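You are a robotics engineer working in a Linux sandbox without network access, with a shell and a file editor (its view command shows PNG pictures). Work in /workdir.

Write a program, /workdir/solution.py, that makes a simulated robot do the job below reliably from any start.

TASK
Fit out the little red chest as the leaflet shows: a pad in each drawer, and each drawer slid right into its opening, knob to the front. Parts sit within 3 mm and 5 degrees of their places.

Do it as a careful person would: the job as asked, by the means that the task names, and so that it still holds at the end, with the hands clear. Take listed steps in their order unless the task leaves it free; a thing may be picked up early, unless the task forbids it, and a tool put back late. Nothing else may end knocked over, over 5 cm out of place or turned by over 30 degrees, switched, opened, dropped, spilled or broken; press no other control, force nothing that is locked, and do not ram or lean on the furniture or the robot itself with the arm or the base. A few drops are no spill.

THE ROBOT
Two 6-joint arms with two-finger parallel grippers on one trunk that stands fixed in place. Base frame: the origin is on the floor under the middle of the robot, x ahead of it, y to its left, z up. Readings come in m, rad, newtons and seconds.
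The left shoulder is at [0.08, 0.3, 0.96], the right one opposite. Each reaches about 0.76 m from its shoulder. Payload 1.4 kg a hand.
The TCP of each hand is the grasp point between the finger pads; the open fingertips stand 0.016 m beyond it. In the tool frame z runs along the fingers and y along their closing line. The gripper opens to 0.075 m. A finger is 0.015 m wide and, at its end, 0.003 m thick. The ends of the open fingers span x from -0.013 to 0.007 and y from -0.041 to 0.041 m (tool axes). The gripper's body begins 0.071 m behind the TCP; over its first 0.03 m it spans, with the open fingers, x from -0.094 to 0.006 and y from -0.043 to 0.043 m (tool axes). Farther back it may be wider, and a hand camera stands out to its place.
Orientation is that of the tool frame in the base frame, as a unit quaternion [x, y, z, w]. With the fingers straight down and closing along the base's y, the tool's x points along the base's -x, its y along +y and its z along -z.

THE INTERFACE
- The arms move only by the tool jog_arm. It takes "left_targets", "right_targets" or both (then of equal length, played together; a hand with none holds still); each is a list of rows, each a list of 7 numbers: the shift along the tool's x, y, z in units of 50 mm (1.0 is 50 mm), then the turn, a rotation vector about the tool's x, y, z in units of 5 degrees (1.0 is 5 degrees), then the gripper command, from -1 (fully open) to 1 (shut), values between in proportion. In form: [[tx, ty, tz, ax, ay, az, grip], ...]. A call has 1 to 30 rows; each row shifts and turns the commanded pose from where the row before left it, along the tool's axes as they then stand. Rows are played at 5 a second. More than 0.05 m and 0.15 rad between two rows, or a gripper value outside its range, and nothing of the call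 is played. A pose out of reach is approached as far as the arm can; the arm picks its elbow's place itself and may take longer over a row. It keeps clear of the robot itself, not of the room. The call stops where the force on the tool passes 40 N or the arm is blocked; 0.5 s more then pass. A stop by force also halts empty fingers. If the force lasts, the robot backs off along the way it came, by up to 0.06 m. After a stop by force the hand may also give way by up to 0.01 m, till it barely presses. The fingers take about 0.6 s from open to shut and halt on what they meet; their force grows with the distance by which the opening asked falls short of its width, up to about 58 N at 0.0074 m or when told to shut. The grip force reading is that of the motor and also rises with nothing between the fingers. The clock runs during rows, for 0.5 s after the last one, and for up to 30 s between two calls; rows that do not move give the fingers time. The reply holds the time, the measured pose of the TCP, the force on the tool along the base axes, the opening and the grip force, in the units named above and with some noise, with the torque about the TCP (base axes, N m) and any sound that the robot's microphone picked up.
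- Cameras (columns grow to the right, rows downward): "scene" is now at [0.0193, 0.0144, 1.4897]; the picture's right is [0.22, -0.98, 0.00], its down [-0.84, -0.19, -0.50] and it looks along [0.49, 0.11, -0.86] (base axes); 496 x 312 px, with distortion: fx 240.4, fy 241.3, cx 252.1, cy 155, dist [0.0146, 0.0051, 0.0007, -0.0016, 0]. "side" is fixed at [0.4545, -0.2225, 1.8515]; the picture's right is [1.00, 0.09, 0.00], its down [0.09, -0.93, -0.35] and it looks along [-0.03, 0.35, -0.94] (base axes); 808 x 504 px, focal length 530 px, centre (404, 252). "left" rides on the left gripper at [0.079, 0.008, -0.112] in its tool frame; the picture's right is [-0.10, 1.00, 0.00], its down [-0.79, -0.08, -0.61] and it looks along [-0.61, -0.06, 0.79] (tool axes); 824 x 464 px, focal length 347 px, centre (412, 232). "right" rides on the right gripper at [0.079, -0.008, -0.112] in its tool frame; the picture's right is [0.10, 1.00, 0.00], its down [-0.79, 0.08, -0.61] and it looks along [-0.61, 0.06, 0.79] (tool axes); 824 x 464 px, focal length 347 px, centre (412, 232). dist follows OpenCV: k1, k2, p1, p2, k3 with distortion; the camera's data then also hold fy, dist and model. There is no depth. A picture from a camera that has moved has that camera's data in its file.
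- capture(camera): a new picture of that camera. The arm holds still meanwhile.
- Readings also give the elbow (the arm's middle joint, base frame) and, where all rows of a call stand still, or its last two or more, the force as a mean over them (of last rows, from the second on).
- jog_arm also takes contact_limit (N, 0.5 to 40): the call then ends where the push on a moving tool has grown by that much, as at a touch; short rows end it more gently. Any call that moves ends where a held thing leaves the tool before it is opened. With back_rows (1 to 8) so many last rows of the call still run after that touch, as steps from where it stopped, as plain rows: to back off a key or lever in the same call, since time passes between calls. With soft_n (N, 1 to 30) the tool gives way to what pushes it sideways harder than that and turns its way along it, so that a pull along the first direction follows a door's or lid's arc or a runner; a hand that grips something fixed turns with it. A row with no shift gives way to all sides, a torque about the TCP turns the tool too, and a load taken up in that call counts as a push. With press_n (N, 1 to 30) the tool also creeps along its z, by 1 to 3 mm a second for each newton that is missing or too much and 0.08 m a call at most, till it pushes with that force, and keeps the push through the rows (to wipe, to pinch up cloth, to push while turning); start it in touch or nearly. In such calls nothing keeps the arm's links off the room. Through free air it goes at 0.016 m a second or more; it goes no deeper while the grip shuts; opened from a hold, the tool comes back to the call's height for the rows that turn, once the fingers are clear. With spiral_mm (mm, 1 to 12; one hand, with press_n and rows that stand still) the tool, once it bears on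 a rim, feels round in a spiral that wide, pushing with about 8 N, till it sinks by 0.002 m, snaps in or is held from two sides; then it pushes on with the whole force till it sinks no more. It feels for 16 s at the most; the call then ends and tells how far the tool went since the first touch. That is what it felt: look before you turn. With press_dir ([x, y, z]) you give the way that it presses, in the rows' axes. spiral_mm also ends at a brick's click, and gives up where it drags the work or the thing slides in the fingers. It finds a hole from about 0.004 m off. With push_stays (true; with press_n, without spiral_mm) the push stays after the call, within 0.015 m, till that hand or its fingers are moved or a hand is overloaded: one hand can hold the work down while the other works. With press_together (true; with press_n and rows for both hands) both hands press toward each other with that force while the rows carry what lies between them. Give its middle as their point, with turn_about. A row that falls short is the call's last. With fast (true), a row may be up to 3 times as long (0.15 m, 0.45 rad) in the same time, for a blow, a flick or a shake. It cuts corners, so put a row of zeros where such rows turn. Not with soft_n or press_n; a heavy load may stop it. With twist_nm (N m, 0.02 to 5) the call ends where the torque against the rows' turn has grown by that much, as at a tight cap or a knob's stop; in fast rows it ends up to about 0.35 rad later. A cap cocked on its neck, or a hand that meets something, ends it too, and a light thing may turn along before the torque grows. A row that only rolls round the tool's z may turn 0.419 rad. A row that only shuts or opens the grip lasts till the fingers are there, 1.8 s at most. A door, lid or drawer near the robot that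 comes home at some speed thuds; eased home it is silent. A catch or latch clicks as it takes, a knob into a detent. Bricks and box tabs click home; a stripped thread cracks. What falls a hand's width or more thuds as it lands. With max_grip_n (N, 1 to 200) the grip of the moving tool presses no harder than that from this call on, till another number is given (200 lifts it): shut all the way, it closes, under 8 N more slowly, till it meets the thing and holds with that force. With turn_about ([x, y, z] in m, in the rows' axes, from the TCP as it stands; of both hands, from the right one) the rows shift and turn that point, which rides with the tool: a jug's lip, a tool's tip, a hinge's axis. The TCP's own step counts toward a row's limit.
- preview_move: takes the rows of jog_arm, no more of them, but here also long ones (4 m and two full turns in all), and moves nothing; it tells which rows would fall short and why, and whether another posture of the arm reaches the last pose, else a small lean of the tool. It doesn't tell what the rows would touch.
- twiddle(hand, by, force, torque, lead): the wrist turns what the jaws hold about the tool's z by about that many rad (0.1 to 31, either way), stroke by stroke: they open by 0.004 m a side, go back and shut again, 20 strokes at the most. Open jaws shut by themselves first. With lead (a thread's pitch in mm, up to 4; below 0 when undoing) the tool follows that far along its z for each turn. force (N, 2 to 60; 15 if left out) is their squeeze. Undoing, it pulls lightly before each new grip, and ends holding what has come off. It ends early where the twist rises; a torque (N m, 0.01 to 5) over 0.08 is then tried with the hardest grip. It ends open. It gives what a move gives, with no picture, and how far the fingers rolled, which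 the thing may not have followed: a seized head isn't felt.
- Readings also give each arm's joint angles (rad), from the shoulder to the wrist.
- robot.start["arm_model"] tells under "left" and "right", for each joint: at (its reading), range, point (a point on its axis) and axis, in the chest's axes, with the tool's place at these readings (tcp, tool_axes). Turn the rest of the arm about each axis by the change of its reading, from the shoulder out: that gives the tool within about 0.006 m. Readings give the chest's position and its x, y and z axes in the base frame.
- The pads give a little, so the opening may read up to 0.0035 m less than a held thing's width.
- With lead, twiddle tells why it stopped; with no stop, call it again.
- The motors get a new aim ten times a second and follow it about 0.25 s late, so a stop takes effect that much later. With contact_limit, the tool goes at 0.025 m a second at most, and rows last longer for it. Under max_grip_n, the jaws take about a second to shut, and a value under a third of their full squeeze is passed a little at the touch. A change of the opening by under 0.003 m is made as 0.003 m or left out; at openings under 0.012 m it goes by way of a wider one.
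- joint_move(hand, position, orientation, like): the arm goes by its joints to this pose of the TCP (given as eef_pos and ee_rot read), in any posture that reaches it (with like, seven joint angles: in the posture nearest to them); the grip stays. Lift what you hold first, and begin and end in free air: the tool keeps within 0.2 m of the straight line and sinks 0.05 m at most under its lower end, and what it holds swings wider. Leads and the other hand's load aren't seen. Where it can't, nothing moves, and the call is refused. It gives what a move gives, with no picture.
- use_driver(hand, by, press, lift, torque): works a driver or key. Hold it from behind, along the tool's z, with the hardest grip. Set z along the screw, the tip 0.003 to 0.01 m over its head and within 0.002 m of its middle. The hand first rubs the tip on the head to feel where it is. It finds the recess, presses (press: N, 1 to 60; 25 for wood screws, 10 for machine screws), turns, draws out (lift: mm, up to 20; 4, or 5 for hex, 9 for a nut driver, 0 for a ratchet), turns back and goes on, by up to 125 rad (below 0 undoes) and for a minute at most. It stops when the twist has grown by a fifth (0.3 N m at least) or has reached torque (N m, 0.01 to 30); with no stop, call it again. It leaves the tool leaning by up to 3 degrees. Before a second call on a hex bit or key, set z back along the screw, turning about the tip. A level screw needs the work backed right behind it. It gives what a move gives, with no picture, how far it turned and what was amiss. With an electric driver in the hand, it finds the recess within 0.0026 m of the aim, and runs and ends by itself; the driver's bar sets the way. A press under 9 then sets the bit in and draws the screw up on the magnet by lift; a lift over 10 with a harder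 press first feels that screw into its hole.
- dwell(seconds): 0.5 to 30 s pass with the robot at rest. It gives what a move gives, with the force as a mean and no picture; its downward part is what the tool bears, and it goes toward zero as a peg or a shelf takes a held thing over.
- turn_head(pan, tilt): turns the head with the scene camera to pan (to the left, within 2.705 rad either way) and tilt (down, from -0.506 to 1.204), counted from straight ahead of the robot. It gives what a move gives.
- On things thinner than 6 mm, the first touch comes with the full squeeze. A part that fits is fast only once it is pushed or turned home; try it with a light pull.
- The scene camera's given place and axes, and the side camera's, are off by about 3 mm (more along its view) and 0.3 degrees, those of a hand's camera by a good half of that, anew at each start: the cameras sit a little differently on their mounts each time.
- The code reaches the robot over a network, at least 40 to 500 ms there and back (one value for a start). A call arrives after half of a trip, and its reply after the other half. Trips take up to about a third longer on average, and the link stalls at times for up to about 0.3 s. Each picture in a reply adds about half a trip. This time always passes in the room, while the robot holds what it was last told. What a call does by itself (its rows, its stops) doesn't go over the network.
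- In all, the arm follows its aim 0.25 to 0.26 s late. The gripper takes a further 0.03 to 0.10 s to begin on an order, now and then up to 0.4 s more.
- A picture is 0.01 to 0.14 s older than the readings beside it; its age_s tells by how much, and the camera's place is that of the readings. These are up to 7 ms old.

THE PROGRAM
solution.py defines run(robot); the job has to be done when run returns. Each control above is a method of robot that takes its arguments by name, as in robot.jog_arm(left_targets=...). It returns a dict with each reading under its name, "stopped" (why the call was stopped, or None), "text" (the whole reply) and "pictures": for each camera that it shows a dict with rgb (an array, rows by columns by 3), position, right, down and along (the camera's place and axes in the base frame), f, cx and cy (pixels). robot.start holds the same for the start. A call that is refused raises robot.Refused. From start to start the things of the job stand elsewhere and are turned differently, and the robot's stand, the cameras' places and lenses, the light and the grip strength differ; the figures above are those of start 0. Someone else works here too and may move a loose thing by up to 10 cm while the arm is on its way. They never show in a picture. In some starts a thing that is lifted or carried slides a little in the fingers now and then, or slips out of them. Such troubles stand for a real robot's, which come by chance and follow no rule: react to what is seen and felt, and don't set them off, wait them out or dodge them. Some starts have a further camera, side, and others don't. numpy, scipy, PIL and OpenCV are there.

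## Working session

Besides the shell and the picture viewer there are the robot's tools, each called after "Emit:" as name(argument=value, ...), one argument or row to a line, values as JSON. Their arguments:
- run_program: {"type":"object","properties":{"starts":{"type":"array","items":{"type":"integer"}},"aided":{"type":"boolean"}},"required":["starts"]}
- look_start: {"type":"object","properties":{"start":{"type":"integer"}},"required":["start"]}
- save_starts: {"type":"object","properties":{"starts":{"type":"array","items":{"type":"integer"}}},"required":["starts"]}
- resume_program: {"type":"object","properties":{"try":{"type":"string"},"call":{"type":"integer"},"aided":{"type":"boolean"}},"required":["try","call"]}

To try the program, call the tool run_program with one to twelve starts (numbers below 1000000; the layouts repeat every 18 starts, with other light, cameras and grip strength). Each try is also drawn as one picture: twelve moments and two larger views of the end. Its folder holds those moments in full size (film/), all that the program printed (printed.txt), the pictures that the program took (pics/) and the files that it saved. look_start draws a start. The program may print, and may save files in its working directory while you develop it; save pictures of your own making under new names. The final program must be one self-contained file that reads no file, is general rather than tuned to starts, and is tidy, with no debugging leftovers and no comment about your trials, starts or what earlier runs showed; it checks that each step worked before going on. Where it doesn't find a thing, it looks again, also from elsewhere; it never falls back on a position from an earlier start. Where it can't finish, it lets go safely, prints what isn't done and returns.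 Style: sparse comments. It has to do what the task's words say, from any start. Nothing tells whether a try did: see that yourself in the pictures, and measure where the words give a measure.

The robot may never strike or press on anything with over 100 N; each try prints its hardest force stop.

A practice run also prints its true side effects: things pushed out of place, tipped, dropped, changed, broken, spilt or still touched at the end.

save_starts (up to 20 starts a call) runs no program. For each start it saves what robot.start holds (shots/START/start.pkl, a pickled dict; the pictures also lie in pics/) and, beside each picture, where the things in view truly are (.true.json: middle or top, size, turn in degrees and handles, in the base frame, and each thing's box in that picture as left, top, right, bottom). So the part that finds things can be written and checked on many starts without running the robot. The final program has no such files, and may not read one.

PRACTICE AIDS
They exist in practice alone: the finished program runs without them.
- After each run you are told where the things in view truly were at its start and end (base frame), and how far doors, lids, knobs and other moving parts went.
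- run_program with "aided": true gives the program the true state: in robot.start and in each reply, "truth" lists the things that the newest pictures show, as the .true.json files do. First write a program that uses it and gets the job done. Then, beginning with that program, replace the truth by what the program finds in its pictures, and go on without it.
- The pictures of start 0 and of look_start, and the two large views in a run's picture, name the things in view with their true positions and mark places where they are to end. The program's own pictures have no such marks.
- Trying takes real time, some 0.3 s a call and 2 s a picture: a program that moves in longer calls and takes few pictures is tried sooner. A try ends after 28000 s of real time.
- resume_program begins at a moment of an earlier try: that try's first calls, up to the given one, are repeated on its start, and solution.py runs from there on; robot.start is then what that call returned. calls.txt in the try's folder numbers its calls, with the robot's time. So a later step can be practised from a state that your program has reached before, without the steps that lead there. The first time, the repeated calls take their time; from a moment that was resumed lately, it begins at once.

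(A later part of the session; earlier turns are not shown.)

```bash
cd /workdir; cat src/c_view.py
```

```text
# ---------------------------------------------------------------- pictures

# One finger, with y counted outward from its inner face, and the gripper's body (tool frame).
FINGER = np.array([[3, 0, 16], [-9, 0, 16], [3, 2, 16], [-9, 2, 16], [-23, 0, 1], [-54, 0, -43],
                   [-60, 0, -67], [3, 25, -50], [3, 26, -67], [4, 0, -67], [-50, 25, -60]]) / 1000
BODY = grid((-0.094, 0.004), (-0.045, 0.045), (-0.0605, -0.1))
BEAM = grid((-0.05, 0.157), (-0.412, 0.412), (0.8, 0.89))


class View:
    """A picture with its colours taken relative to the table's grey."""

    def __init__(self, picture, camera, solids, spot, grey=np.full(3, 140.0)):
        self.move(camera)
        self.f = np.array([picture["f"], picture.get("fy", picture["f"])])
        self.centre = np.array([picture["cx"], picture["cy"]]) - 0.5
        rgb = np.asarray(picture["rgb"])[..., :3].astype(np.float32)
        if picture.get("dist") is not None:
            K = np.array([[self.f[0], 0, self.centre[0]], [0, self.f[1], self.centre[1]], [0, 0, 1]])
            rgb = cv2.undistort(rgb, K, np.asarray(picture["dist"], float))
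        self.size = rgb.shape[:2]
        self.open = self.beside(solids, 2)
        self.grey = self.table_grey(rgb, spot, np.log(grey * np.sqrt(140 / grey.mean())))
        self.rgb = rgb / self.grey
        self.maps = {}

    def move(self, camera):
        self.T, self.origin = camera, camera[:3, 3]

    def beside(self, solids, margin=0):
        """Mask of the pixels that none of these convex solids covers."""
        hidden = np.zeros(self.size, np.uint8)
        for points in solids:
            outline = np.round(np.clip(self.project(points), -9999, 9999)).astype(np.int32)
            cv2.fillConvexPoly(hidden, cv2.convexHull(outline), 1)
        return 1 - cv2.dilate(hidden, np.ones((2 * margin + 1,) * 2, np.uint8)).astype(np.float32)

    def project(self, points):
        local = (points - self.origin) @ self.T[:3, :3]
        return local[..., :2] / np.maximum(local[..., 2:], 0.005) * self.f + self.centre

    def rays(self, pixels):
        xy = (pixels - self.centre) / self.f
        return np.concatenate([xy, np.ones_like(xy[..., :1])], -1) @ self.T[:3, :3].T

    @staticmethod
    def sample(image, pixels):
        count = pixels.size // 2
        rows = np.zeros((count // 1000 + 1, 1000, 2), np.float32)
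        rows.reshape(-1, 2)[:count] = np.clip(pixels.reshape(-1, 2), -9, 9999)
        values = cv2.remap(image, rows, None, cv2.INTER_LINEAR)
        return values.reshape((-1,) + image.shape[2:])[:count].reshape(pixels.shape[:-1] + image.shape[2:])

    def table_grey(self, rgb, spot, usual):
        steps = np.linspace(-0.16, 0.16, 40)
        pixels = self.project(grid(steps + spot[0], steps + spot[1], [TABLE]))
        logs = np.log(self.sample(rgb, pixels)[self.sample(self.open, pixels) > 0.99] + 1)
        middle = usual
        for width in (0.13, 0.1, 0.08, 0.08):
            off = logs - middle
            light = off.sum(1) / 3
            weight = np.exp(-(light / 0.35) ** 2 - ((off - light[:, None]) ** 2).sum(1) / width ** 2)
            middle = (weight @ logs + 15 * usual) / (weight.sum() + 15)
        return np.exp(middle).astype(np.float32)

    def likeness(self, colour):
        """Picture of how much each pixel looks like that colour, from 0 to 1."""
        if not self.maps:
            rgb = cv2.GaussianBlur(self.rgb, (0, 0), 0.6)
            light = rgb.mean(2)
            tint = (rgb - light[..., None]) / (light[..., None] + 0.15)
            self.maps["base"] = light, tint, np.linalg.norm(tint, axis=2)
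        if colour not in self.maps:
            light, tint, strength = self.maps["base"]

            def ramp(value, zero, one):
                return np.clip((value - zero) / (one - zero), 0, 1)

            if colour == "table":
                like = ramp(light, 0.35, 0.55) * ramp(light, 1.45, 1.2) * ramp(strength, 0.075, 0.04)
            elif colour == "black":
                like = ramp(light, 0.62, 0.42) * ramp(strength, 0.25, 0.12)
            elif colour == "lining":
                like = ramp(light, 1.0, 1.3) * ramp(strength, 0.16, 0.07)
            else:
                hue = np.mean(COLOURS[colour], 0).astype(np.float32)
                hue -= hue.mean()
                along = tint @ (hue / np.linalg.norm(hue))
                pure = along - 1.3 * np.sqrt(np.maximum(strength ** 2 - along ** 2, 0))
                if colour == "cream":
                    like = ramp(pure, 0.02, 0.07) * ramp(along, 0.36, 0.26) * ramp(light, 0.5, 1.0)
                else:
                    full = {"red": 0.3, "gold": 0.4, "yellow": 0.19, "purple": 0.08}.get(colour, 0.14)
                    like = ramp(pure, 0.15 * full, full)
            self.maps[colour] = like.astype(np.float32)
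        return self.maps[colour]


def tones(rgb):
    light = rgb.mean(-1, keepdims=True) + 0.15
    return np.log(light[..., 0]), (rgb + 0.15 - light) / light


def edge_matches(view, items, reach):
    """Samples of the first item's edges, with the shifts (px) at which the picture shows such an edge."""
    shape, T = SHAPES[items[0][0]], items[0][1]
    points = apply(T, shape.edge)
    pixels = view.project(points)
    along = view.project(points + 0.001 * shape.edge_along @ T[:3, :3].T) - pixels
    along /= np.linalg.norm(along, axis=1, keepdims=True) + 1e-9
    normal = along[:, ::-1] * (1, -1)
    beside = pixels[:, None] + np.array([[-1.5], [-0.3], [0.3], [1.5]]) * normal[:, None]
    drawn = cast(view.origin, view.rays(beside).reshape(-1, 3), items)[1].reshape(-1, 4, 3)
    keep = (view.sample(view.open, beside).min(1) > 0.99) & (abs(drawn[:, 1] - drawn[:, 2]).max(1) > 0.06)
    keep &= (abs(drawn[:, 0] - drawn[:, 3]).max(1) > 0.06)
    keep &= cast(view.origin, points - view.origin, items)[0] > 0.998
    points, pixels, normal, along, drawn = (a[keep] for a in (points, pixels, normal, along, drawn))

    steps = np.arange(-reach - 2.25, reach + 2.5, 0.5)
    line = pixels[:, None] + steps[:, None] * normal[:, None]
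    shown = sum(view.sample(view.rgb, line + t * along[:, None]) for t in (-2, -1, 0, 1, 2)) / 5
    slope = np.linalg.norm(shown[:, 3:] + shown[:, 2:-1] - shown[:, 1:-2] - shown[:, :-3], axis=2)
    before, peak, after = slope[:, 1:-3], slope[:, 2:-2], slope[:, 3:-1]
    light, tint = tones(shown)
    wanted_light, wanted_tint = tones(drawn[:, [0, 3]])
    slack = 0.07 + 0.45 * np.linalg.norm(wanted_tint, axis=2).max(1, keepdims=True)
    misfit = 0.0
    for i, part in enumerate((slice(0, -7), slice(7, None))):
        misfit += ((tint[:, part] - wanted_tint[:, i, None]) ** 2).sum(2) / slack ** 2
        misfit += (light[:, part] - wanted_light[:, i, None]) ** 2 / 0.9 ** 2
    rise = light[:, 7:] - light[:, :-7] - np.diff(wanted_light)
    contrast = (peak / np.exp(light[:, 3:-4])) ** 2
    strength = np.exp(-misfit - (rise / 0.9) ** 2) * contrast / (contrast + 0.2 ** 2)
    strength *= (peak > before) & (peak >= after) & (view.sample(view.open, line)[:, 3:-4] > 0.99)
    shifts = steps[3:-4] + 0.25 + 0.25 * (after - before) / np.maximum(2 * peak - before - after, 1e-9)
    best = np.argsort(-strength, axis=1)[:, :2 + reach // 5]
    return points, normal, np.take_along_axis(shifts, best, 1), np.take_along_axis(strength, best, 1)


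ROUGH = (0.008, 0.008, 0.006, 0.04, 0.04, 0.08)
NEAR = (0.003, 0.003, 0.003, 0.025, 0.025, 0.03)
LEVEL = (0.006, 0.006, 0.001, 0.005, 0.005, 0.08)
GRIPPED = (0.0008, 0.001, 0.001, 0.02, 0.008, 0.008)
SLIPPED = (0.0015, 0.006, 0.006, 0.12, 0.015, 0.015)
DRAWN = (0.0008, 0.008, 0.0008, 0.008, 0.003, 0.008)
GUESSES = np.random.default_rng(0).normal(size=(2500, 6)) * np.linspace(0, 1.2, 2500)[:, None]


def fit(view, thing, start, others, spread):
    """Pose at which the thing's edges lie on the picture's, the share of them that do, and its scatter.

    spread tells how far off the start may be, along and about the thing's own axes.
    """
    T, middle = start, shift(z=SHAPES[thing.kind].height / 2)
    stiffness = np.diag(1 / np.square(spread))
    scale = view.f[0] / np.linalg.norm(start[:3, 3] - view.origin)
    wide = int(np.clip(2 * scale * max(spread[:3]), 6, 36))
    for reach, guesses, widths in ((wide, GUESSES, (3, 2.2, 1.6, 1.2)), (8, 0.3 * GUESSES[::5], (2, 1.4, 1.0)),
                                   (3, GUESSES[:1], (1.0, 0.7, 0.6))):
        points, normal, shifts, strength = edge_matches(view, thing.items(T) + others, reach)
        if len(points) < 15:
            return T, 0.0, np.array(spread)
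        frame = T @ middle
        axes, pixels = frame[:3, :3].T, view.project(points)
        moves = list(axes) + [np.cross(a, points - frame[:3, 3]) for a in axes]
        J = np.stack([((view.project(points + 1e-4 * m) - pixels) * normal).sum(1) for m in moves], 1) / 1e-4
        drift = to_vector(inv(start @ middle) @ frame)

        def votes(changes, width, part=slice(None)):
            misses = (shifts[part] - (changes @ J[part].T)[..., None]).astype(np.float32) / width
            return strength[part] * np.exp(-0.5 * np.minimum(misses ** 2, 50))

        changes = guesses * spread
        changes = changes[np.argsort(-votes(changes, 3.5, slice(0, None, 3)).max(2).sum(1))[:16]]
        for width in np.repeat(widths, 2):
            vote = votes(changes, width)
            total = vote.sum(2)
            target = (vote * shifts).sum(2) / (total + 1e-9)
            weight = total / (total + 0.3) / (0.8 + width) ** 2
            certainty = (J.T * weight[:, None]) @ J + stiffness
            changes = np.linalg.solve(certainty, ((weight * target) @ J - stiffness @ drift)[..., None])[..., 0]
        best = np.argmax(vote.max(2).sum(1) - 0.5 * (((changes + drift) / spread) ** 2).sum(1))
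        T = frame @ from_vector(changes[best]) @ inv(middle)
    support = np.mean(total[best] / (total[best] + 0.1))
    return T, support, np.sqrt(np.diag(np.linalg.inv(certainty[best])))


def refit(view, thing, start, others, narrow, wide):
    """A fit close to the start, unless one farther off is clearly better."""
    close, far = (fit(view, thing, start, others, spread) for spread in (narrow, wide))
    return far if far[1] > close[1] + 0.05 else close


# ---------------------------------------------------------------- searching a picture

LEAFLET_LEAN = 0.44
LEAFLET_SIZE = (0.42, 0.293)


def box_probes(half, low, high):
    """Points on a box's sides, and just outside its outline, each with the way it must face."""
    sides, outside = [], []
    for axis, s in itertools.product((0, 1), (-1, 1)):
        normal = s * np.eye(3)[axis]
        for t in np.linspace(-0.8, 0.8, 5):
            foot = normal * half[axis] + t * half[1 - axis] * np.eye(3)[1 - axis]
            sides += [np.r_[foot + UP * (low + (high - low) * h), normal] for h in (0.25, 0.75)]
            outside += [np.r_[foot + 0.006 * normal, normal],
                        np.r_[foot + 0.006 * normal + UP * high, -normal]]
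    return np.array(sides), np.array(outside)


def upward(points):
    return np.hstack([points, np.tile(UP, (len(points), 1))])


def probes(kind):
    """Groups of (colour, weight, points) that tell whether a thing stands at a place."""
    if kind == "leaflet":
        def board(u, v):
            return upward(apply(rx(np.pi / 2 - LEAFLET_LEAN), grid(u, v, [0.0])))
        red = np.vstack([board(np.linspace(0.09, 0.17, 4), np.linspace(0.04, 0.085, 3)),
                         board(np.linspace(-0.185, -0.135, 3), np.linspace(0.155, 0.195, 3))])
        white = np.vstack([board(np.linspace(-0.2, 0.2, 12), [0.008]), board([-0.11, 0.06, 0.2], [0.04, 0.08]),
                           board(np.linspace(0.08, 0.2, 4), [0.27])])
        return [("red", 0.5, red), ("red", -0.5, white), ("lining", 0.5, white),
                ("lining", -0.5, upward(grid(np.linspace(-0.2, 0.2, 12), [-0.012], [0.0])))]
    shape = SHAPES[kind]
    (w, d), h = shape.half, shape.height
    sides, outside = box_probes(shape.half, 0.016 * (kind == "chest"), h)
    top = upward(grid(np.linspace(-w, w, 4) * 0.8, np.linspace(-d, d, 6) * 0.85, [h]))
    if kind in DRAWERS:
        rim = upward(np.vstack([grid((0.0015 - w, w - 0.0015), np.linspace(-d, d, 8) * 0.9, [h]),
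                                grid(np.linspace(-w, w, 5) * 0.9, (0.0015 - d, d - 0.0015), [h])]))
        inner = top * (0.7, 0.8, 1, 1, 1, 1)
        return [(kind, 1.0, np.vstack([rim, sides])), (kind, -0.6, inner), (kind, -0.5, outside),
                ("table", 0.15, outside), ("lining", 0.2, inner)]
    colour = "red" if kind == "chest" else kind
    return [(colour, 0.75, np.vstack([top, sides])), (colour, -0.6, outside), ("table", 0.35, outside)]


PROBES = {kind: probes(kind) for kind in ("chest", "leaflet", *DRAWERS, *PADS)}


def rate(view, kind, places, visible):
    """How well the picture shows the thing at each place (x, y, yaw)."""
    c, s = np.cos(places[:, 2:]), np.sin(places[:, 2:])
    total = np.zeros(len(places))
    for colour, weight, probe in PROBES[kind]:
        x, y, z, nx, ny, nz = probe.T
        points = np.stack([c * x - s * y + places[:, :1], s * x + c * y + places[:, 1:2], z + TABLE + 0 * c], -1)
        sight = view.origin - points
        facing = (c * nx - s * ny) * sight[..., 0] + (s * nx + c * ny) * sight[..., 1] + nz * sight[..., 2]
        facing = np.clip(3 * facing / np.linalg.norm(sight, axis=-1), 0, 1)
        pixels = view.project(points)
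        seen = facing * view.sample(visible, pixels)
        count = np.maximum(seen.sum(1), (0.55 if weight > 0 else 0.2) * facing.sum(1) + 1e-6)
        total += weight * (seen * view.sample(view.likeness(colour), pixels)).sum(1) / count
    return total


def search(view, kind, spots, visible, count):
    """The best places for the thing among the spots (x, y), as (score, pose), best first."""
    colour, _, probe = PROBES[kind][0]
    shown = view.likeness(colour) * visible
    if kind == "leaflet":
        yaws = np.arange(0, 2 * np.pi, 0.15)
    else:
        ring = np.vstack([grid(*[np.linspace(-0.6, 0.6, 7) * SHAPES[kind].half.max()] * 2, [0.0])])
        around = np.c_[spots, np.full(len(spots), TABLE + SHAPES[kind].height)][:, None] + ring
        spots = spots[view.sample(shown, view.project(around)).mean(1) > (0.04 if kind in DRAWERS else 0.2)]
        yaws = np.arange(0, np.pi, np.pi / 10)
    if not len(spots):
        return []
    places = np.array([(x, y, yaw) for x, y in spots for yaw in yaws])
    scores = np.concatenate([rate(view, kind, part, visible)
                             for part in np.array_split(places, len(places) // 2000 + 1)])
    found = []
    steps = grid(*[(-1, 0, 1)] * 3) * (1, 1, 4 if kind == "leaflet" else 20)
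    while len(found) < count and scores.max() > 0.25:
        best = places[scores.argmax()]
        scores[(np.linalg.norm(places[:, :2] - best[:2], axis=1) < 0.03)
               & (abs(np.sin(places[:, 2] - best[2])) < 0.7)] = 0
        for size in (0.005, 0.005, 0.003, 0.002, 0.001):
            rated = rate(view, kind, best + size * steps, visible)
            best = best + size * steps[rated.argmax()]
        found.append((rated.max(), on_table(*best)))
    return sorted(found, key=lambda f: -f[0])


def knob_lead(view, drawer, others):
    """How much more the picture speaks for the knob at the drawer's front than at its back."""
    def evidence(T):
        points = apply(T, grid((-0.003, 0, 0.003), (-0.0585, -0.0555), (0.0195,)))
        pixels = view.project(points)
        seen = cast(view.origin, points - view.origin, drawer.items(T) + others)[0] > 0.97
        return np.mean(seen * view.sample(view.open, pixels) * (view.sample(view.likeness("gold"), pixels) - 0.2))

    return evidence(drawer.T) - evidence(turned(drawer.T))


def lodgings():
    """Poses of a pad in a drawer's frame: seated, then caught on the rim at an end or a side."""
    found = [shift(z=0.003)]
    for quarter in range(4):
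        wall, half = ((0.042, 0.0415), (0.025, 0.0245))[quarter % 2]
        tilt, over = grid(np.linspace(0, 0.8, 9), np.linspace(0.002, half, 6)).T
        over, tilt = (a[(2 * half - over) * np.sin(tilt) < 0.03] for a in (over, tilt))
        turn = rz(quarter * np.pi / 2)
        found += list(turn @ shift(0, wall, 0.03) @ rx(tilt) @ shift(y=over - half) @ inv(turn))
    return np.array(found)


LODGINGS = lodgings()
SEATED = LODGINGS[0]


def lodging(view, drawer, kind):
    """How a pad of that kind lies in the drawer, by its outline in the picture; None if there is none."""
    spots = grid(np.arange(-0.06, 0.06, 0.002), np.arange(-0.09, 0.09, 0.002), [0.03])
    rays = apply(drawer.T, spots) - view.origin
    pixels = view.project(rays + view.origin)
    seen = view.sample(view.open, pixels)
    walls = cast(view.origin, rays, [(drawer.kind, drawer.T)])[0]
    covered = [(abs(spots[:, :2]) < (0.0245, 0.0415)).all(1)]
    covered += [cast(view.origin, rays, [(kind, T)])[0] < walls for T in drawer.T @ LODGINGS[1:]]
    scores = np.array(covered) @ (seen * (view.sample(view.likeness(kind), pixels) - 0.45)) / (covered[0] @ seen + 1)
    note('    lodging %.2f' % scores[0], scores[1:].argmax() + 1, '%.2f' % scores[1:].max(), 'seen %.2f' % (covered[0] @ seen / covered[0].sum()))
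    scores[0] += 0.06
    return LODGINGS[scores.argmax()] if scores.max() > 0.0 else None


def locate(view, thing, spots, visible, others, spread):
    """The thing's pose, if the picture shows it at one of the spots."""
    best, found = 0.85, None
    for score, start in search(view, thing.kind, spots, visible, 5):
        T, support, _ = fit(view, thing, start, others, spread)
        if score + support > best:
            best, found = score + support, T
    return found
```

```bash
cd /workdir; cat src/d_arm.py src/e_world.py
```

```text
# ---------------------------------------------------------------- arms

UPPER, FORE, FORE_BEND, WRIST, HAND, HAND_OFFSET = 0.264, 0.2522, 0.2403, 0.074, 0.1662, 0.0446
LOW = np.array([-2.58, -1.536, 0.36, -1.536, 0.035, -2.059])
HIGH = np.array([2.58, 2.059, 3.054, 1.536, 3.107, 2.059])
PARK = np.array([-1.15, -0.1, 1.85, 1.3, np.pi / 2, 0.0])
WIDEST, GRIP_N = 0.075, 10
FAST, STEADY, SLOW, CREEP = 0.03, 0.018, 0.008, 0.002


class Trouble(Exception):
    """A step went otherwise than planned; the table has to be looked at anew."""


def tool(yaw, lean, side=0.0):
    """Fingers down with the camera looking along yaw; lean points them that way, side to its left."""
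    return rz(yaw) @ rx(side) @ ry(np.pi - lean)


def camera_pose(picture):
    u, _, v = np.linalg.svd(np.c_[picture["right"], picture["down"], picture["along"]])
    return pose(u @ v, picture["position"])


def finger_balls():
    balls = []
    for z in (15, 8, 1, -8, -18, -28, -39, -50):
        far = np.interp(z, (-67, -43, 1, 16), (-60, -54, -23, -9))
        thick = np.interp(z, (-50, -5, 16), (25, 9, 2))
        balls += [(2, 1, z, 1), (2, thick - 1, z, 1), (far + 1, 1, z, 1), (far / 2, 0.8 * thick - 1, z, 1)]
    return np.array(balls) / 1000


FINGER_BALLS = finger_balls()
HAND_BALLS = np.vstack([grid((-82, -57, -32, -7), (-31, 0, 31), (-78,), (13,)),
                        grid((-44.6,), (0,), (-120, -166), (38,)), grid((30, 55), (0,), (-124,), (14,)),
                        [(80, 0, -114, 22), (90, 0, -128, 22)]]) / 1000


def hand_balls(opening):
    finger = FINGER_BALLS + (0, opening / 2, 0, 0)
    return np.vstack([finger, finger * (1, -1, 1, 1), HAND_BALLS])


def placed(T, balls):
    points = apply(T.astype(np.float32), balls[:, :3].astype(np.float32))
    return np.concatenate([points, np.broadcast_to(balls[:, 3:], points.shape[:-1] + (1,))], -1, dtype=np.float32)


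class Arm:
    """An arm in the head camera's map. Its joint offsets are learnt from what its camera sees."""

    def __init__(self, robot, name):
        self.robot, self.name, self.side = robot, name, SIDE[name]
        self.base = np.array([0.06, 0.3 * self.side, 0.96])
        self.offset = np.zeros(9)
        self.doubt = np.diag(np.square([0.01, 0.018, 0.025, 0.045, 0.035, 0.055, 0.005, 0.005, 0.002]))
        self.read(robot.start)
        self.aim, self.heading, self.trim = self.q.copy(), np.zeros(6), np.zeros((2, 6))
        self.span, self.load, self.held = WIDEST, None, None
        self.lens, self.grey = robot.start["pictures"][name], np.full(3, 140.0)
        self.mount = inv(self.pose) @ camera_pose(self.lens)

    def read(self, reply):
        self.q = np.delete(reply[self.name + "_joint angles"], 2)
        self.opening = reply[self.name + "_opening"]

    def chain(self, q, offset):
        """Poses of the elbow, the wrist and the tool."""
        a, b, c, d, e, f = np.moveaxis(q + offset[:6], -1, 0)
        elbow = shift(*(self.base + offset[6:])) @ rz(-self.side * a) @ shift(0.02) @ ry(b) @ shift(z=UPPER) @ ry(c)
        wrist = elbow @ ry(-FORE_BEND) @ shift(z=FORE) @ ry(FORE_BEND + d)
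        hand = wrist @ shift(z=WRIST) @ rx(self.side * (np.pi / 2 - e)) @ rz(-self.side * f)
        return elbow, wrist, hand @ shift(HAND_OFFSET, 0, HAND)

    def forward(self, q):
        return self.chain(q, self.offset)[2]

    @property
    def pose(self):
        return self.forward(self.q)

    def joints(self, T):
        """Joint readings for tool poses, and the slack left to the limits (below 0: out of reach)."""
        x, y, z = np.moveaxis((T @ (-HAND_OFFSET, 0, -HAND, 1))[..., :3] - self.base - self.offset[6:], -1, 0)
        yaw = np.arctan2(y, x)
        A = rz(-yaw) @ T
        pitch = np.arctan2(A[..., 0, 2], A[..., 2, 2]) % (2 * np.pi)
        side = -np.arcsin(np.clip(A[..., 1, 2], -1, 1))
        roll = np.arctan2(A[..., 1, 0], A[..., 1, 1])
        r, z = np.hypot(x, y) - 0.02 - WRIST * np.sin(pitch), z - WRIST * np.cos(pitch)
        bend = np.arccos(np.clip((r * r + z * z - UPPER ** 2 - FORE ** 2) / (2 * UPPER * FORE), -1, 1))
        lift = np.arctan2(r, z) - np.arctan2(FORE * np.sin(bend), UPPER + FORE * np.cos(bend))
        q = np.stack([-self.side * yaw, lift, bend + FORE_BEND, pitch - lift - bend - FORE_BEND,
                      np.pi / 2 - self.side * side, -self.side * roll], -1) - self.offset[:6]
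        return q, np.minimum((q - LOW) * (1, 1, 0.25, 1, 1, 1), HIGH - q).min(-1) - 0.02

    def nearest(self, T):
        return np.clip(self.joints(T)[0], LOW + (0.04, 0.04, 0.2, 0.04, 0.04, 0.04), HIGH - 0.04)

    def carried(self, T):
        """The load as items, with the tool at T."""
        return self.load.squeezed(self.opening).items(T @ self.held) if self.load else []

    def solids(self):
        """Convex solids that cover the arm, as another camera sees it."""
        elbow, wrist, _ = (T[:3, 3] for T in self.chain(self.q, self.offset))
        cube, balls = grid(*[(-1, 1)] * 3), placed(self.pose, hand_balls(self.opening))
        links = [np.vstack([a + 0.06 * cube, b + 0.06 * cube]) for a, b in ((self.base, elbow), (elbow, wrist))]
        links.append((balls[:, None, :3] + (balls[:, None, 3:] + 0.008) * cube).reshape(-1, 3))
        return links + [corners(*item, 0.008) for item in self.carried(self.pose)]

    def balls(self, q, opening):
        """Balls (x, y, z, radius) that fill the hand and the forearm."""
        elbow, wrist, hand = self.chain(q, self.offset)
        forearm = grid([0], [0], (0.13, 0.19, FORE), [0.036])
        return np.concatenate([placed(hand, hand_balls(opening)), placed(elbow @ ry(-FORE_BEND), forearm)], -2)

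    def friction(self, q, heading):
        """How far the command has to lead each joint to move it that way."""
        reach = UPPER * np.sin(q[1]) + FORE * np.sin(q[1] + q[2] - FORE_BEND)
        band = np.array([0.0035, 0.002 + 0.024 * max(reach, 0.2), 0.0065, 0.004, 0.0045, 0.004])
        return heading * band + np.where(heading > 0, *self.trim)

    def play(self, aims, free):
        poses = self.chain(np.vstack([self.aim, aims]), np.zeros(9))[2]
        rows = to_vector(inv(poses[:-1]) @ poses[1:]) / np.repeat((0.05, np.radians(5)), 3)
        rows = np.c_[rows, np.full(len(rows), 1 - 2 * self.span / WIDEST)]
        for first in range(0, len(rows), 30):
            reply = self.robot.jog_arm(**{self.name + "_targets": rows[first:first + 30].tolist()},
                                       max_grip_n=GRIP_N)
            self.read(reply)
            self.aim = aims[first:first + 30][-1]
            if reply["stopped"] or free and gap(self.forward(self.aim), self.pose)[0] > 0.035:
                self.aim = self.q.copy()
                raise Trouble(f"the {self.name} arm was stopped: {reply['stopped']}")

    def follow(self, corners, pace, free=True):
        """Move the joints through these corners, the tool going pace metres a row."""
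        aims, aim, last = [], self.aim, self.q
        asked = np.zeros(6, bool)
        for corner in corners:
            samples = self.forward(np.linspace(last, corner, 9))
            way, angle = gap(samples[:-1], samples[1:])
            count = int(max(8 * way.max() / pace, 8 * angle.max() / min(0.1, 8 * pace),
                            abs(corner - last).max() / min(0.08, 8 * pace))) + 1
            moving = abs(corner - last) > 0.0008
            self.heading = np.where(moving, np.sign(corner - last), self.heading)
            asked |= moving
            for q in np.linspace(last, corner, count + 1)[1:]:
                aim = np.where(asked, q + self.friction(q, self.heading), aim)
                aims.append(aim)
            last = corner
        self.play(np.array(aims + aims[-1:] * (pace > SLOW)), free)
        if free:
            J = to_vector(inv(self.pose) @ self.forward(self.q + 1e-4 * np.eye(6))) * np.repeat((1e4, 1e3), 3)
            miss = self.aim - self.q - self.friction(last, self.heading)
            miss = np.linalg.solve(J @ J.T + 0.1 ** 2 * np.eye(6), J @ J.T @ miss).clip(-0.008, 0.008) * asked
            self.trim = np.clip(self.trim + 0.55 * miss * [self.heading > 0, self.heading < 0], -0.02, 0.02)

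    def line(self, poses, pace, free=True):
        """Move the tool straight from pose to pose."""
        path, last = [], self.pose
        for T in poses:
            way, angle = gap(last, T)
            step = to_vector(inv(last) @ T)
            count = int(max(way / max(2 * pace, 0.01), angle / 0.1)) + 1
            path += [last @ from_vector(step * (i + 1) / count) for i in range(count)]
            last = T
        q, slack = self.joints(np.array(path))
        if slack.min() < -0.015:
            raise Trouble(f"out of the {self.name} arm's reach")
        self.follow(q, pace, free)

    def settle(self, T, within=0.001):
        for _ in range(4):
            way, angle = gap(self.pose, T)
            if way < within and angle < 8 * within:
                break
            self.line([T], SLOW)

    def grip(self, span):
        self.span = span
        for _ in range(6):
            before = self.opening
            with contextlib.suppress(Trouble):
                self.play(np.tile(self.aim, (2, 1)), False)
            if abs(self.opening - span) < 0.001 or abs(self.opening - before) < 0.0005:
                break

    def park(self):
        """End a move to the parking place by its joints, which also sets the command anew."""
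        T = self.chain(PARK, np.zeros(9))[2]
        turn = Rotation.from_matrix(T[:3, :3]).as_quat().tolist()
        self.read(self.robot.joint_move(hand=self.name, position=T[:3, 3].tolist(), orientation=turn,
                                        like=np.insert(PARK, 2, 0.0).tolist()))
        self.aim = PARK.copy()

    def view(self, picture, T, opening):
        fingers = [(FINGER + (0, opening / 2, 0)) * (1, s, 1) for s in (1, -1)]
        return View(picture, T @ self.mount, [apply(T, solid) for solid in [BODY] + fingers], T[:2, 3], self.grey)

    def look(self):
        for _ in range(3):
            picture = self.robot.capture(camera=self.name)["pictures"][self.name]
            if gap(camera_pose(picture), self.chain(self.q, np.zeros(9))[2] @ self.mount)[0] < 0.0015:
                break
            self.read(self.robot.dwell(seconds=0.5))
        view = self.view(picture, self.pose, self.opening)
        self.grey = view.grey
        return view

    @functools.lru_cache(maxsize=None)
    def window(self, opening):
        """A view in the tool's frame, and how far each pixel is clear of the fingers and the border."""
        view = self.view(self.lens, pose(), opening)
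        inner = cv2.distanceTransform(np.pad(view.open, 1).astype(np.uint8), cv2.DIST_L2, 3)[1:-1, 1:-1]
        return view, np.minimum(inner / 45, 1)

    def learn(self, seen, mapped, scatter):
        """Correct the joint offsets by a thing that stands on the table; returns its pose after that."""
        def place(offset):
            T = self.chain(self.q, offset)[2] @ relative
            return np.r_[T[:3, 3] - mapped[:3, 3], rotvec(T @ inv(mapped))]

        relative = inv(self.pose) @ seen
        miss = place(self.offset)
        H = np.stack([place(self.offset + 1e-4 * step) - miss for step in np.eye(9)], 1) / 1e-4
        noise = np.hypot((0.003, 0.003, 0.001, 0.006, 0.006, 0.03), 1.5 * scatter)
        self.doubt += np.diag([0.002 ** 2] * 6 + [0.0005 ** 2] * 3)
        if miss @ np.linalg.solve(H @ self.doubt @ H.T + np.diag(noise ** 2), miss) > 6 ** 2:
            noise[[0, 1, 5]] = 1.0
        gain = self.doubt @ H.T @ np.linalg.inv(H @ self.doubt @ H.T + np.diag(noise ** 2))
        self.offset, self.doubt = self.offset - gain @ miss, self.doubt - gain @ H @ self.doubt
        return self.pose @ relative


# ---------------------------------------------------------------- the table and what is on it

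STEP = 0.01
GROUND = grid(np.arange(80) * STEP + 0.1, np.arange(160) * STEP - 0.8)
WITHIN_REACH = np.hypot(GROUND[:, 0] - 0.06, abs(GROUND[:, 1]) - 0.3) < 0.85


def home(cell):
    return shift(CELL_X * (-1, 1)[cell % 2], FRONT + 0.045, CELL_Z[cell // 2])


def corners(kind, T, margin=0.0):
    if kind == "leaflet":
        w, h = LEAFLET_SIZE
        board = apply(rx(np.pi / 2 - LEAFLET_LEAN), grid((-w / 2, w / 2), (0, h), [0.0]))
        return apply(T, np.vstack([board, grid((-w / 2, w / 2), [0.193], [0.0])]))
    return apply(T, grid(*zip(SHAPES[kind].lo.min(0) - margin, SHAPES[kind].hi.max(0) + margin)))


@functools.lru_cache(maxsize=None)
def outline(kind):
    """Small balls round a thing's sides."""
    (w, d), h = SHAPES[kind].half - 0.003, SHAPES[kind].height - 0.003
    heights = np.linspace(0.003, h, 4 if kind == "chest" else 2)
    balls = [grid((-w, w), np.linspace(-d, d, 7), heights, [0.003]),
             grid(np.linspace(-w, w, int(w / 0.007))[1:-1], (-d, d), heights, [0.003])]
    return np.vstack(balls + [[(0, -0.054, 0.015, 0.007)]] * (kind in DRAWERS))


def box_distance(balls, T, half):
    """Least distance of each row of balls from a box."""
    top = T[2, 3] + abs(T[2, :3]) @ half
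    low = (balls[..., 2] - balls[..., 3]).reshape(-1, balls.shape[-2]).min(0) < top + 0.04
    balls = balls[..., low, :]
    out = abs((balls[..., :3] - T[:3, 3].astype(np.float32)) @ T[:3, :3].astype(np.float32)) - np.float32(half)
    x, y, z = np.moveaxis(np.maximum(out, 0), -1, 0)
    return (np.sqrt(x * x + y * y + z * z) - balls[..., 3]).min(-1, initial=0.04)


class Thing:
    """A thing of the job, with what is inside it; T is None while it is held or its place is unknown."""

    def __init__(self, kind, last=None):
        self.kind, self.inside, self.T, self.last = kind, [], None, last

    def seated(self):
        return bool(self.inside) and np.allclose(self.inside[0][1], SEATED)

    def lose(self):
        self.last, self.T = self.T, None

    def squeezed(self, width):
        return Thing((self.kind, round(width, 4))) if self.kind in PADS else self

    def items(self, T=None):
        T = self.T if T is None else T
        return [(self.kind, T)] + [(kind, T @ place) for kind, place in self.inside]

    def distance(self, balls):
        found = []
        for kind, T in self.items():
            shape = SHAPES[kind]
            if kind == self.kind or kind in DRAWERS:
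                found.append(box_distance(balls, T @ shift(z=shape.height / 2), np.r_[shape.half, shape.height / 2]))
            if kind in DRAWERS:
                found.append(box_distance(balls, T @ shift(0, -0.0525, 0.015), np.array([0.006, 0.0075, 0.006])))
        return np.min(found, 0)


class World:
    """Where the leaflet, the chest and the loose parts are, and where the table top is bare."""

    def __init__(self):
        self.leaflet = self.ground = self.bare = None
        self.chest, self.drawers = Thing("chest"), [Thing(kind) for kind in DRAWERS]
        self.parts = self.drawers + [Thing(kind) for kind in PADS]
        self.out = []

    def set_in(self, cell, out):
        """Note that this cell's drawer is in the chest and stands out by so much."""
        self.out[cell:cell + 1] = [out]
        self.parts = [part for part in self.parts if part is not self.drawers[cell]]
        self.chest.inside = [item for i, out in enumerate(self.out)
                             for item in self.drawers[i].items(home(i) @ shift(y=-out))]

    def things(self, *but):
        return [thing for thing in [self.chest] + self.parts if thing.T is not None and thing not in but]

    def items(self, *but):
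        return [item for thing in self.things(*but) for item in thing.items()]

    def spots(self):
        keep = WITHIN_REACH.copy()
        if self.leaflet is not None:
            local = apply(inv(self.leaflet), np.c_[GROUND, np.zeros(len(GROUND))])
            keep &= (local[:, 1] < -0.015) | (abs(local[:, 0]) > 0.225)
        if self.ground is not None:
            keep &= cv2.dilate(self.bare, np.ones((9, 9), np.uint8)).ravel() > 0
        return GROUND[keep]

    def map_ground(self, view):
        """Find how far each spot lies inside the bare table top; the job's things count as bare."""
        light, tint = tones(cv2.GaussianBlur(view.rgb, (0, 0), 0.7))
        bare = (np.linalg.norm(tint, axis=2) < 0.035) & (light > -0.55) & (light < 0.4)
        bare = np.maximum(bare * view.open, 1 - view.beside([corners(*item, 0.008) for item in self.items()], 2))
        bare = view.sample(bare, view.project(np.c_[GROUND, np.full(len(GROUND), TABLE)])) > 0.7
        bare = bare.reshape(80, 160).astype(np.uint8)
        cells = np.round((np.vstack([corners(*item) for item in self.items()])[:, :2] - GROUND[0]) / STEP)
        known = cv2.fillConvexPoly(np.zeros_like(bare), cv2.convexHull(cells[:, ::-1].astype(np.int32)), 1)
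        bare = cv2.morphologyEx(bare | known, cv2.MORPH_OPEN, np.ones((5, 5), np.uint8)) | known
        labels = cv2.connectedComponents(bare, connectivity=4)[1]
        bare = (labels == labels[known > 0][0]) & (cv2.distanceTransform(1 - known, cv2.DIST_L2, 5) * STEP < 0.14)
        self.ground = np.maximum(cv2.distanceTransform(bare.astype(np.uint8), cv2.DIST_L2, 5) * STEP, 0.03 * known)
        self.ground = self.ground.astype(np.float32)
        self.bare = cv2.dilate(np.float32(self.ground > 0), np.ones((7, 7), np.uint8))

    def footing(self, kind, places):
        """How far inside the bare table top a thing would stand at these places."""
        cells = (corners(kind, places)[..., :2] - GROUND[0]) / STEP
        return View.sample(self.ground, cells[..., ::-1]).min(-1)

    def room(self, balls):
        """Distance of each row of balls from the robot's beam and from the leaflet."""
        found = box_distance(balls, shift(0.05, 0, 0.85), np.array([0.115, 0.42, 0.05]))
        if self.leaflet is not None:
            board = self.leaflet @ rx(np.pi / 2 - LEAFLET_LEAN) @ shift(0, LEAFLET_SIZE[1] / 2, -0.04)
            found = np.minimum(found, box_distance(balls, board, np.r_[np.divide(LEAFLET_SIZE, 2), 0.04] + 0.008))
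        return found

    def headroom(self, balls):
        """Height of each row of balls over the table, or over what may lie beyond its bare part."""
        height = balls[..., 2] - balls[..., 3] - TABLE
        if self.ground is not None:
            cells = (balls[..., :2] - GROUND[0]) / STEP
            height = height - 0.05 * (1 - View.sample(self.bare, cells[..., ::-1]))
        return height.min(-1)

    def clearance(self, balls, *but):
        return np.min([self.room(balls)] + [thing.distance(balls) for thing in self.things(*but)], 0)
```

```bash
cd /workdir; cat src/f_motions.py src/g_observer.py
```

```text
# ---------------------------------------------------------------- the hand's paths round the things

SHUT, PUSH_HEIGHT = 0.002, 0.026
TIP = shift(0.003, 0, -0.016)


def grasp_pose(tips, end, lean, back):
    """The tool in a part's frame: fingers on its long sides, the camera facing that end of it."""
    sin, cos = np.sin(lean), np.cos(lean)
    at = shift(0, -end * (back + 0.010 * sin + 0.003 * cos), tips + 0.016 * cos + 0.003 * sin)
    return at @ tool(end * np.pi / 2, lean)


def grasp_poses(tips, *styles):
    return np.array([grasp_pose(tips, end, *style) for end in (1, -1) for style in styles + ((-0.3, -0.02),)])


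GRASPS = {**dict.fromkeys(DRAWERS, grasp_poses(0.007, (0.55, 0.03), (0.75, 0.03), (0.3, 0.03),
                                               (0.3, 0), (0.55, 0), (0, 0))),
          **dict.fromkeys(PADS, grasp_poses(0.0125, (0.3, 0), (0.55, 0), (0, 0),
                                            (0.3, 0.02), (0.55, 0.02), (0.8, 0.02)))}
GRASP_COSTS = np.tile(np.r_[0.03 * np.arange(6), 0.4], 2)
OPENING = {**dict.fromkeys(DRAWERS, 0.072), **dict.fromkeys(PADS, 0.066)}
SLIDING_GRASPS = 2


def descent(T):
    return np.stack([raised(T, 0.035), T], -3)


def filling(end):
    """A pad's poses in its drawer's frame: one end dips in and finds its wall, then the other follows."""
    inside, depth, pitch = np.array([(0.01, -0.018, 0.2), (0.01, 0.008, 0.2), (-0.005, 0.008, 0.2),
                                     (-0.007, 0.006, 0)]).T
    return shift(0, end * (0.042 - inside), 0.030 - depth) @ rx(-end * pitch) @ shift(y=-end * 0.0415)


FILLINGS = np.array([filling(end) @ rz(yaw) for end in (1, -1) for yaw in (0, np.pi)])


def tamping(place):
    """The fingertips' way in a drawer's frame, from the raised part of a pad that lies there to its seat."""
    rise = place[2, :2] + place[:2, 3]
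    spot = np.r_[rise / abs(rise).max() * (0.012, 0.026), 0.022]
    start, seat = apply(place, spot)[0], apply(SEATED, spot)[0]
    beyond = seat - np.r_[0.007 * rise / np.linalg.norm(rise), 0]
    return pose(p=np.array([start + 0.025 * UP, start - 0.003 * UP, np.r_[beyond[:2], start[2] - 0.008],
                            beyond - 0.006 * UP]))


def sliding(cell, side):
    """A drawer's poses in the chest's frame: a lower corner enters first and settles into the cell's."""
    wall, depth, floor, yaw, pitch = np.array([
        (0.005, -0.022, 0.006, 0.13, 0.12), (0.005, -0.008, 0.005, 0.13, 0.12), (0.005, 0.005, 0.005, 0.13, 0.12),
        (0.001, 0.005, -0.001, 0.13, 0.12), (-0.0015, 0.009, -0.001, 0.13, 0.1), (-0.001, 0.015, -0.001, 0.04, 0.05),
        (0.0, 0.026, 0.0, 0, 0.01), (0.0007, 0.053, 0.0005, 0, 0)]).T
    corner = home(cell) @ shift(side * (CELL_HALF - wall), depth - 0.045, floor)
    return corner @ rz(side * yaw) @ rx(pitch) @ shift(-side * 0.028, -0.045)


SLIDINGS = np.array([[sliding(cell, side) for side in (1, -1)] for cell in range(4)])


def poking(cell, out):
    """The tool's poses in the chest's frame as the edge of the shut fingers pushes a knob home."""
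    fingers = tool(np.pi / 2, np.array([[0.6], [0.78]])) @ shift(0.016, 0, -0.0085)
    return home(cell) @ shift(0, np.array([-out - 0.014, 0.006]) - 0.060, 0.015) @ fingers


def pointing(yaw, lean, roll):
    """The tool with the tip of its shut fingers at the origin."""
    return tool(yaw, lean) @ rz(roll) @ TIP


def drag_hands(top, rim):
    """Tool poses in a part's frame with the fingertips at the height top and the rest clear of its rim."""
    styles = grid(np.arange(12) * np.pi / 6, (0.3, 0.6, 0.9, 1.15), np.arange(8) * np.pi / 4)
    hands = raised(pointing(*styles.T), top + 0.001)
    x, y, z, r = np.moveaxis(placed(hands, hand_balls(SHUT)), -1, 0)
    floor = np.where((abs(x) < 0.018) & (abs(y) < 0.034), top - 0.006, rim + 0.004)
    return hands[(z - r > floor).all(1)]


def push_hands():
    """Tool poses that touch the plane x = 0 with the fingertips alone."""
    hands = raised(pointing(*grid((0, 0.7, -0.7), (0.25, 0.5, 0.78), (0, 0.9, -0.9, 1.7, -1.7, np.pi)).T), PUSH_HEIGHT)
    x, _, z, r = np.moveaxis(placed(hands, hand_balls(SHUT)), -1, 0)
    low, high = (np.where(part, x + r, -1).max(1) for part in (z < 0.045, (z > 0.06) & (z - r < 0.1)))
    return (shift(-low) @ hands)[(high < low - 0.001) & ((z - r).min(1) > 0.018)]


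def push_strokes():
    """Places on the chest's back and sides to push at, and how the chest then moves (vx, vy, turn)."""
    frames, twists = [], []
    for yaw, depth, width in ((-np.pi / 2, 0.047, 0.048), (0, 0.0635, 0.032), (np.pi, 0.0635, 0.032)):
        for aside, slant in ((0, 0), (1, 0), (1, 0.3), (-1, 0), (-1, -0.3)):
            frames.append(rz(yaw) @ shift(-depth, aside * width))
            force = rz(yaw + slant)[:2, 0]
            turn = (frames[-1][0, 3] * force[1] - frames[-1][1, 3] * force[0]) / 0.05 ** 2
            twists.append(np.r_[force, turn] / np.hypot(1 / 0.035, turn / 0.45))
    return np.array(frames), np.array(twists)


PUSH_HANDS, (PUSH_FRAMES, PUSH_TWISTS) = push_hands(), push_strokes()


def pushed(twist, share):
    vx, vy, turn = np.moveaxis(twist * np.asarray(share)[..., None], -1, 0)
    return rz(turn / 2) @ shift(vx * np.sinc(turn / 2 / np.pi), vy * np.sinc(turn / 2 / np.pi)) @ rz(turn / 2)


# ---------------------------------------------------------------- getting about and looking

HEAD = ((0.0, 1.05), (0.55, 1.0), (-0.55, 1.0), (0.0, 0.8))
STANDS = grid(np.arange(-0.04, 0.13, 0.02), (0, -0.04, 0.04, -0.08, 0.08), (0.02, 0.04, 0.06, 0.09, 0.13),
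              (0, -0.25, 0.25))
MOUTHS = np.vstack([apply(home(cell), grid((-0.012, 0, 0.012), [-0.045], (0.012, 0.02))) for cell in range(4)])
CROSS = np.vstack([grid([0], [FRONT], np.linspace(0.025, 0.08, 8)), grid(np.linspace(-0.05, 0.05, 12), [FRONT], [0.0535])])


class Observer:
    """Keeps the map of the table, and moves the hands through it."""

    def __init__(self, robot):
        self.robot, self.world = robot, World()
        self.arms, self.busy = [Arm(robot, name) for name in SIDE], None
        self.front_known = False
        self.random, self.setbacks = np.random.default_rng(0), 0

    def whim(self, shape):
        """Small random costs, so that what has failed isn't tried the same way again."""
        return self.random.uniform(0, 0.12 * min(self.setbacks, 4), shape)

    def space(self, arm, q):
        """Clearance of the arm and its load at each row of joint readings."""
        balls = arm.balls(q, arm.opening)
        if arm.load:
            balls = np.concatenate([balls, placed(arm.forward(q) @ arm.held, outline(arm.load.kind))], -2)
        return np.minimum(self.world.clearance(balls), self.world.headroom(balls))

    def travel(self, arm, goal):
        """Take the arm to these joint readings by a clear way, with its load kept low."""
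        if self.busy not in (None, arm):
            self.park(self.busy)
        self.busy = arm
        ends = arm.forward(np.array([arm.q, goal]))
        routes = []
        for height in TABLE + np.array([0.0, 0.06, 0.08, 0.11, 0.14, 0.19, 0.26, 0.34]):
            first, last = arm.nearest(raised(ends, np.maximum(height - ends[:, 2, 3], 0)))
            middle = arm.forward((first + last) / 2)
            outward = (middle[:3, 3] - arm.base) * (1, 1, 0)
            for share in (0, -0.12, -0.25, -0.4, 0.12, 0.25):
                routes.append([arm.q, first, arm.nearest(pose(p=share * outward) @ middle), last, goal])
        routes = np.array(routes)
        q = np.concatenate([np.linspace(routes[:, i], routes[:, i + 1], n, axis=1)
                            for i, n in enumerate((6, 20, 20, 6))], 1)
        space, poses = np.array([self.space(arm, row) for row in q]), arm.forward(q)
        way, angle = gap(poses[:, :-1], poses[:, 1:])
        wanted = np.minimum(*[space[0, i] + 0.15 * gap(poses, poses[0, i])[0] for i in (0, -1)]).clip(0, 0.028)
        toll = 1 + (np.maximum(wanted - space, 0) / 0.003) ** 2 + 20 * bool(arm.load) * (poses[..., 2, 3] - TABLE)
        cost = ((way + 0.05 * angle) * toll[:, 1:]).sum(1)
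        cost[space.min(1) < min(0.006, space[0, 0] - 0.002, space[0, -1] - 0.002)] = np.inf
        if cost.min() == np.inf:
            raise Trouble(f"no clear way for the {arm.name} arm")
        _, first, middle, last, _ = routes[cost.argmin()]
        for corners in ([first], [middle, last], [goal]):
            if abs(corners[-1] - arm.q).max() > 0.02:
                arm.follow(corners, STEADY if arm.load else FAST)

    def park(self, arm):
        self.travel(arm, PARK)
        arm.park()
        self.busy = None

    def head_view(self, pan, tilt):
        self.robot.turn_head(pan=pan, tilt=tilt)
        picture = self.robot.capture(camera="scene")["pictures"]["scene"]
        return View(picture, camera_pose(picture), [BEAM] + (self.busy.solids() if self.busy else []), (0.45, 0))

    def in_view(self, view, thing):
        """The share of the thing's top that the picture can show."""
        shape = SHAPES[thing.kind]
        points = apply(thing.T, grid(*np.linspace(-shape.half, shape.half, 5).T, [shape.height]))
        clear = cast(view.origin, points - view.origin, self.world.items(thing))[0] > 1
        return np.mean(clear * view.sample(view.open, view.project(points)))

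    def review(self, view):
        """Check each thing that the head can see against the map."""
        gone = []
        for thing in self.world.things():
            if self.in_view(view, thing) > 0.7:
                T, support, _ = fit(view, thing, flat(thing.T), self.world.items(thing), LEVEL)
                place = np.array([[*T[:2, 3], yaw_of(T)]])
                if support + rate(view, thing.kind, place, view.open)[0] < 0.8:
                    gone.append(thing)
                elif np.any(np.array(gap(T, thing.T)) > (0.006, 0.08)):
                    thing.T = flat(T)
        for thing in gone:
            thing.lose()

    def missing(self):
        loads = [arm.load for arm in self.arms]
        return [thing for thing in [self.world.chest] + self.world.parts if thing.T is None and thing not in loads]

    def find(self, view, spread):
        """Look in this picture for all that is missing from the map."""
        world = self.world
        for thing in self.missing():
            solids = [corners(other.kind, other.T) for other in world.things()]
            if world.leaflet is not None and thing is not world.chest:
                solids.append(corners("leaflet", world.leaflet))
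            T = locate(view, thing, world.spots(), view.open * view.beside(solids), world.items(), spread)
            if T is not None:
                thing.T = flat(T if thing.last is None else facing(T, thing.last))
                if thing.kind in DRAWERS and knob_lead(view, thing, world.items(thing)) < -0.1:
                    thing.T = turned(thing.T)

    def survey(self):
        """Bring the map up to date, looking from elsewhere for what the head doesn't show at once."""
        world = self.world
        for angles in HEAD:
            view = self.head_view(*angles)
            if world.leaflet is None:
                spots = grid(np.arange(0.4, 1.0, 0.025), np.arange(-0.6, 0.6, 0.025))
                found = search(view, "leaflet", spots, view.open, 2)
                world.leaflet = found[0][1] if found and found[0][0] > 0.45 else None
            if angles == HEAD[0]:
                self.review(view)
                overview = view
            self.find(view, LEVEL)
            if not self.missing():
                break
        if world.ground is None and world.things():
            world.map_ground(overview)
        if self.missing():
            raise Trouble("can't find these parts: " + ", ".join(thing.kind for thing in self.missing()))

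    def viewpoint(self, arm, near, points, hidden_by):
        """Cost and joint readings of the place by the tool pose near that best shows these points."""
        back, aside, up, lean = STANDS.T
        steps = apply(rz(np.arctan2(-near[0, 1], near[1, 1])), np.c_[-back, aside, up])
        poses = pose(p=steps) @ near @ ry(-lean)
        q, slack = arm.joints(poses)
        window, clear = arm.window(round(arm.opening, 2))
        local = apply(inv(poses), points)
        shown = window.sample(clear, window.project(local))
        cost = 1.5 * np.linalg.norm(local.mean(1) - window.origin, axis=1) + 1.2 * gap(poses, near)[0] + abs(lean) / 4
        cost += self.whim(cost.shape)
        best = np.argsort(cost - shown.mean(1) + 9 * (slack < 0.04))[:150]
        best = best[(slack[best] > 0.04) & (self.space(arm, q[best]) > 0.014)][:60]
        for i in best:
            eye = (poses[i] @ arm.mount)[:3, 3]
            cost[i] -= np.mean(shown[i] * (cast(eye, points - eye, hidden_by + arm.carried(poses[i]))[0] > 0.99))
        return min(((cost[i], q[i]) for i in best), key=lambda option: option[0], default=(np.inf, None))

    def measure(self, arm, view, thing):
        """Set the thing's pose, and the arm's offsets, by this picture from the hand."""
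        others = self.world.items(thing) + arm.carried(arm.pose)
        twins = [corners(*item) for item in others if item[0] == thing.kind]
        spots = thing.T[:2, 3] + grid(*[np.linspace(-0.11, 0.11, 23)] * 2)
        found = search(view, thing.kind, spots, view.open * view.beside(twins), 2)
        starts = [thing.T] + [facing(T, thing.T) for _, T in found]
        T, support, scatter = max((fit(view, thing, T, others, ROUGH) for T in starts), key=lambda f: f[1])
        if support < 0.3:
            raise Trouble(f"the {thing.kind} part isn't where it was")
        mapped, thing.T = thing.T, arm.learn(T, flat(thing.T), scatter)
        view.move(arm.pose @ arm.mount)
        if np.any(np.array(gap(mapped, thing.T)) > (0.02, 0.25)):
            raise Trouble(f"the {thing.kind} part has moved")

    def inspect(self, arm, thing, near):
        """Measure a thing with the hand close to where it is going to work on it."""
        points = apply(thing.T, SHAPES[thing.kind].edge[::9])
        cost, q = self.viewpoint(arm, near, points, self.world.items(thing))
        if q is None:
            raise Trouble(f"the {arm.name} hand can't get a look at the {thing.kind} part")
        self.travel(arm, q)
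        view = arm.look()
        self.measure(arm, view, thing)
        return view

    def find_front(self):
        """Look at one of the chest's long faces from close by, to tell its front from its back."""
        chest, options = self.world.chest, []
        for arm, T, yaw in itertools.product(self.arms, (chest.T, turned(chest.T)), (0, 0.6, -0.6, 1.0, -1.0)):
            near = T @ shift(0, FRONT, 0.05) @ rz(np.pi / 2 + yaw) @ shift(-0.06) @ tool(0, 0.3)
            points = apply(T, np.vstack([MOUTHS + (0, 0.008, 0), SHAPES["chest"].edge[::40]]))
            options.append((*self.viewpoint(arm, near, points, [("chest", T)] + self.world.items(chest)), arm, T))
        cost, q, arm, T = min(options, key=lambda option: option[0])
        if q is None:
            raise Trouble("no hand can get a look at the chest")
        self.travel(arm, q)
        view, chest.T = arm.look(), turned(T)
        self.measure(arm, view, chest)
        pixels = [view.project(apply(turned(chest.T), points)) for points in (MOUTHS, CROSS)]
        mouths, cross = (np.log(view.sample(view.rgb, p)[view.sample(view.open, p) > 0.99] + 0.03) for p in pixels)
        contrast = np.median(abs(mouths - np.median(cross, 0)).max(1))
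        note('    contrast', contrast, len(mouths), len(cross))
        if contrast > 0.2:
            chest.T = turned(chest.T)
            self.measure(arm, view, chest)
        self.front_known = True
```

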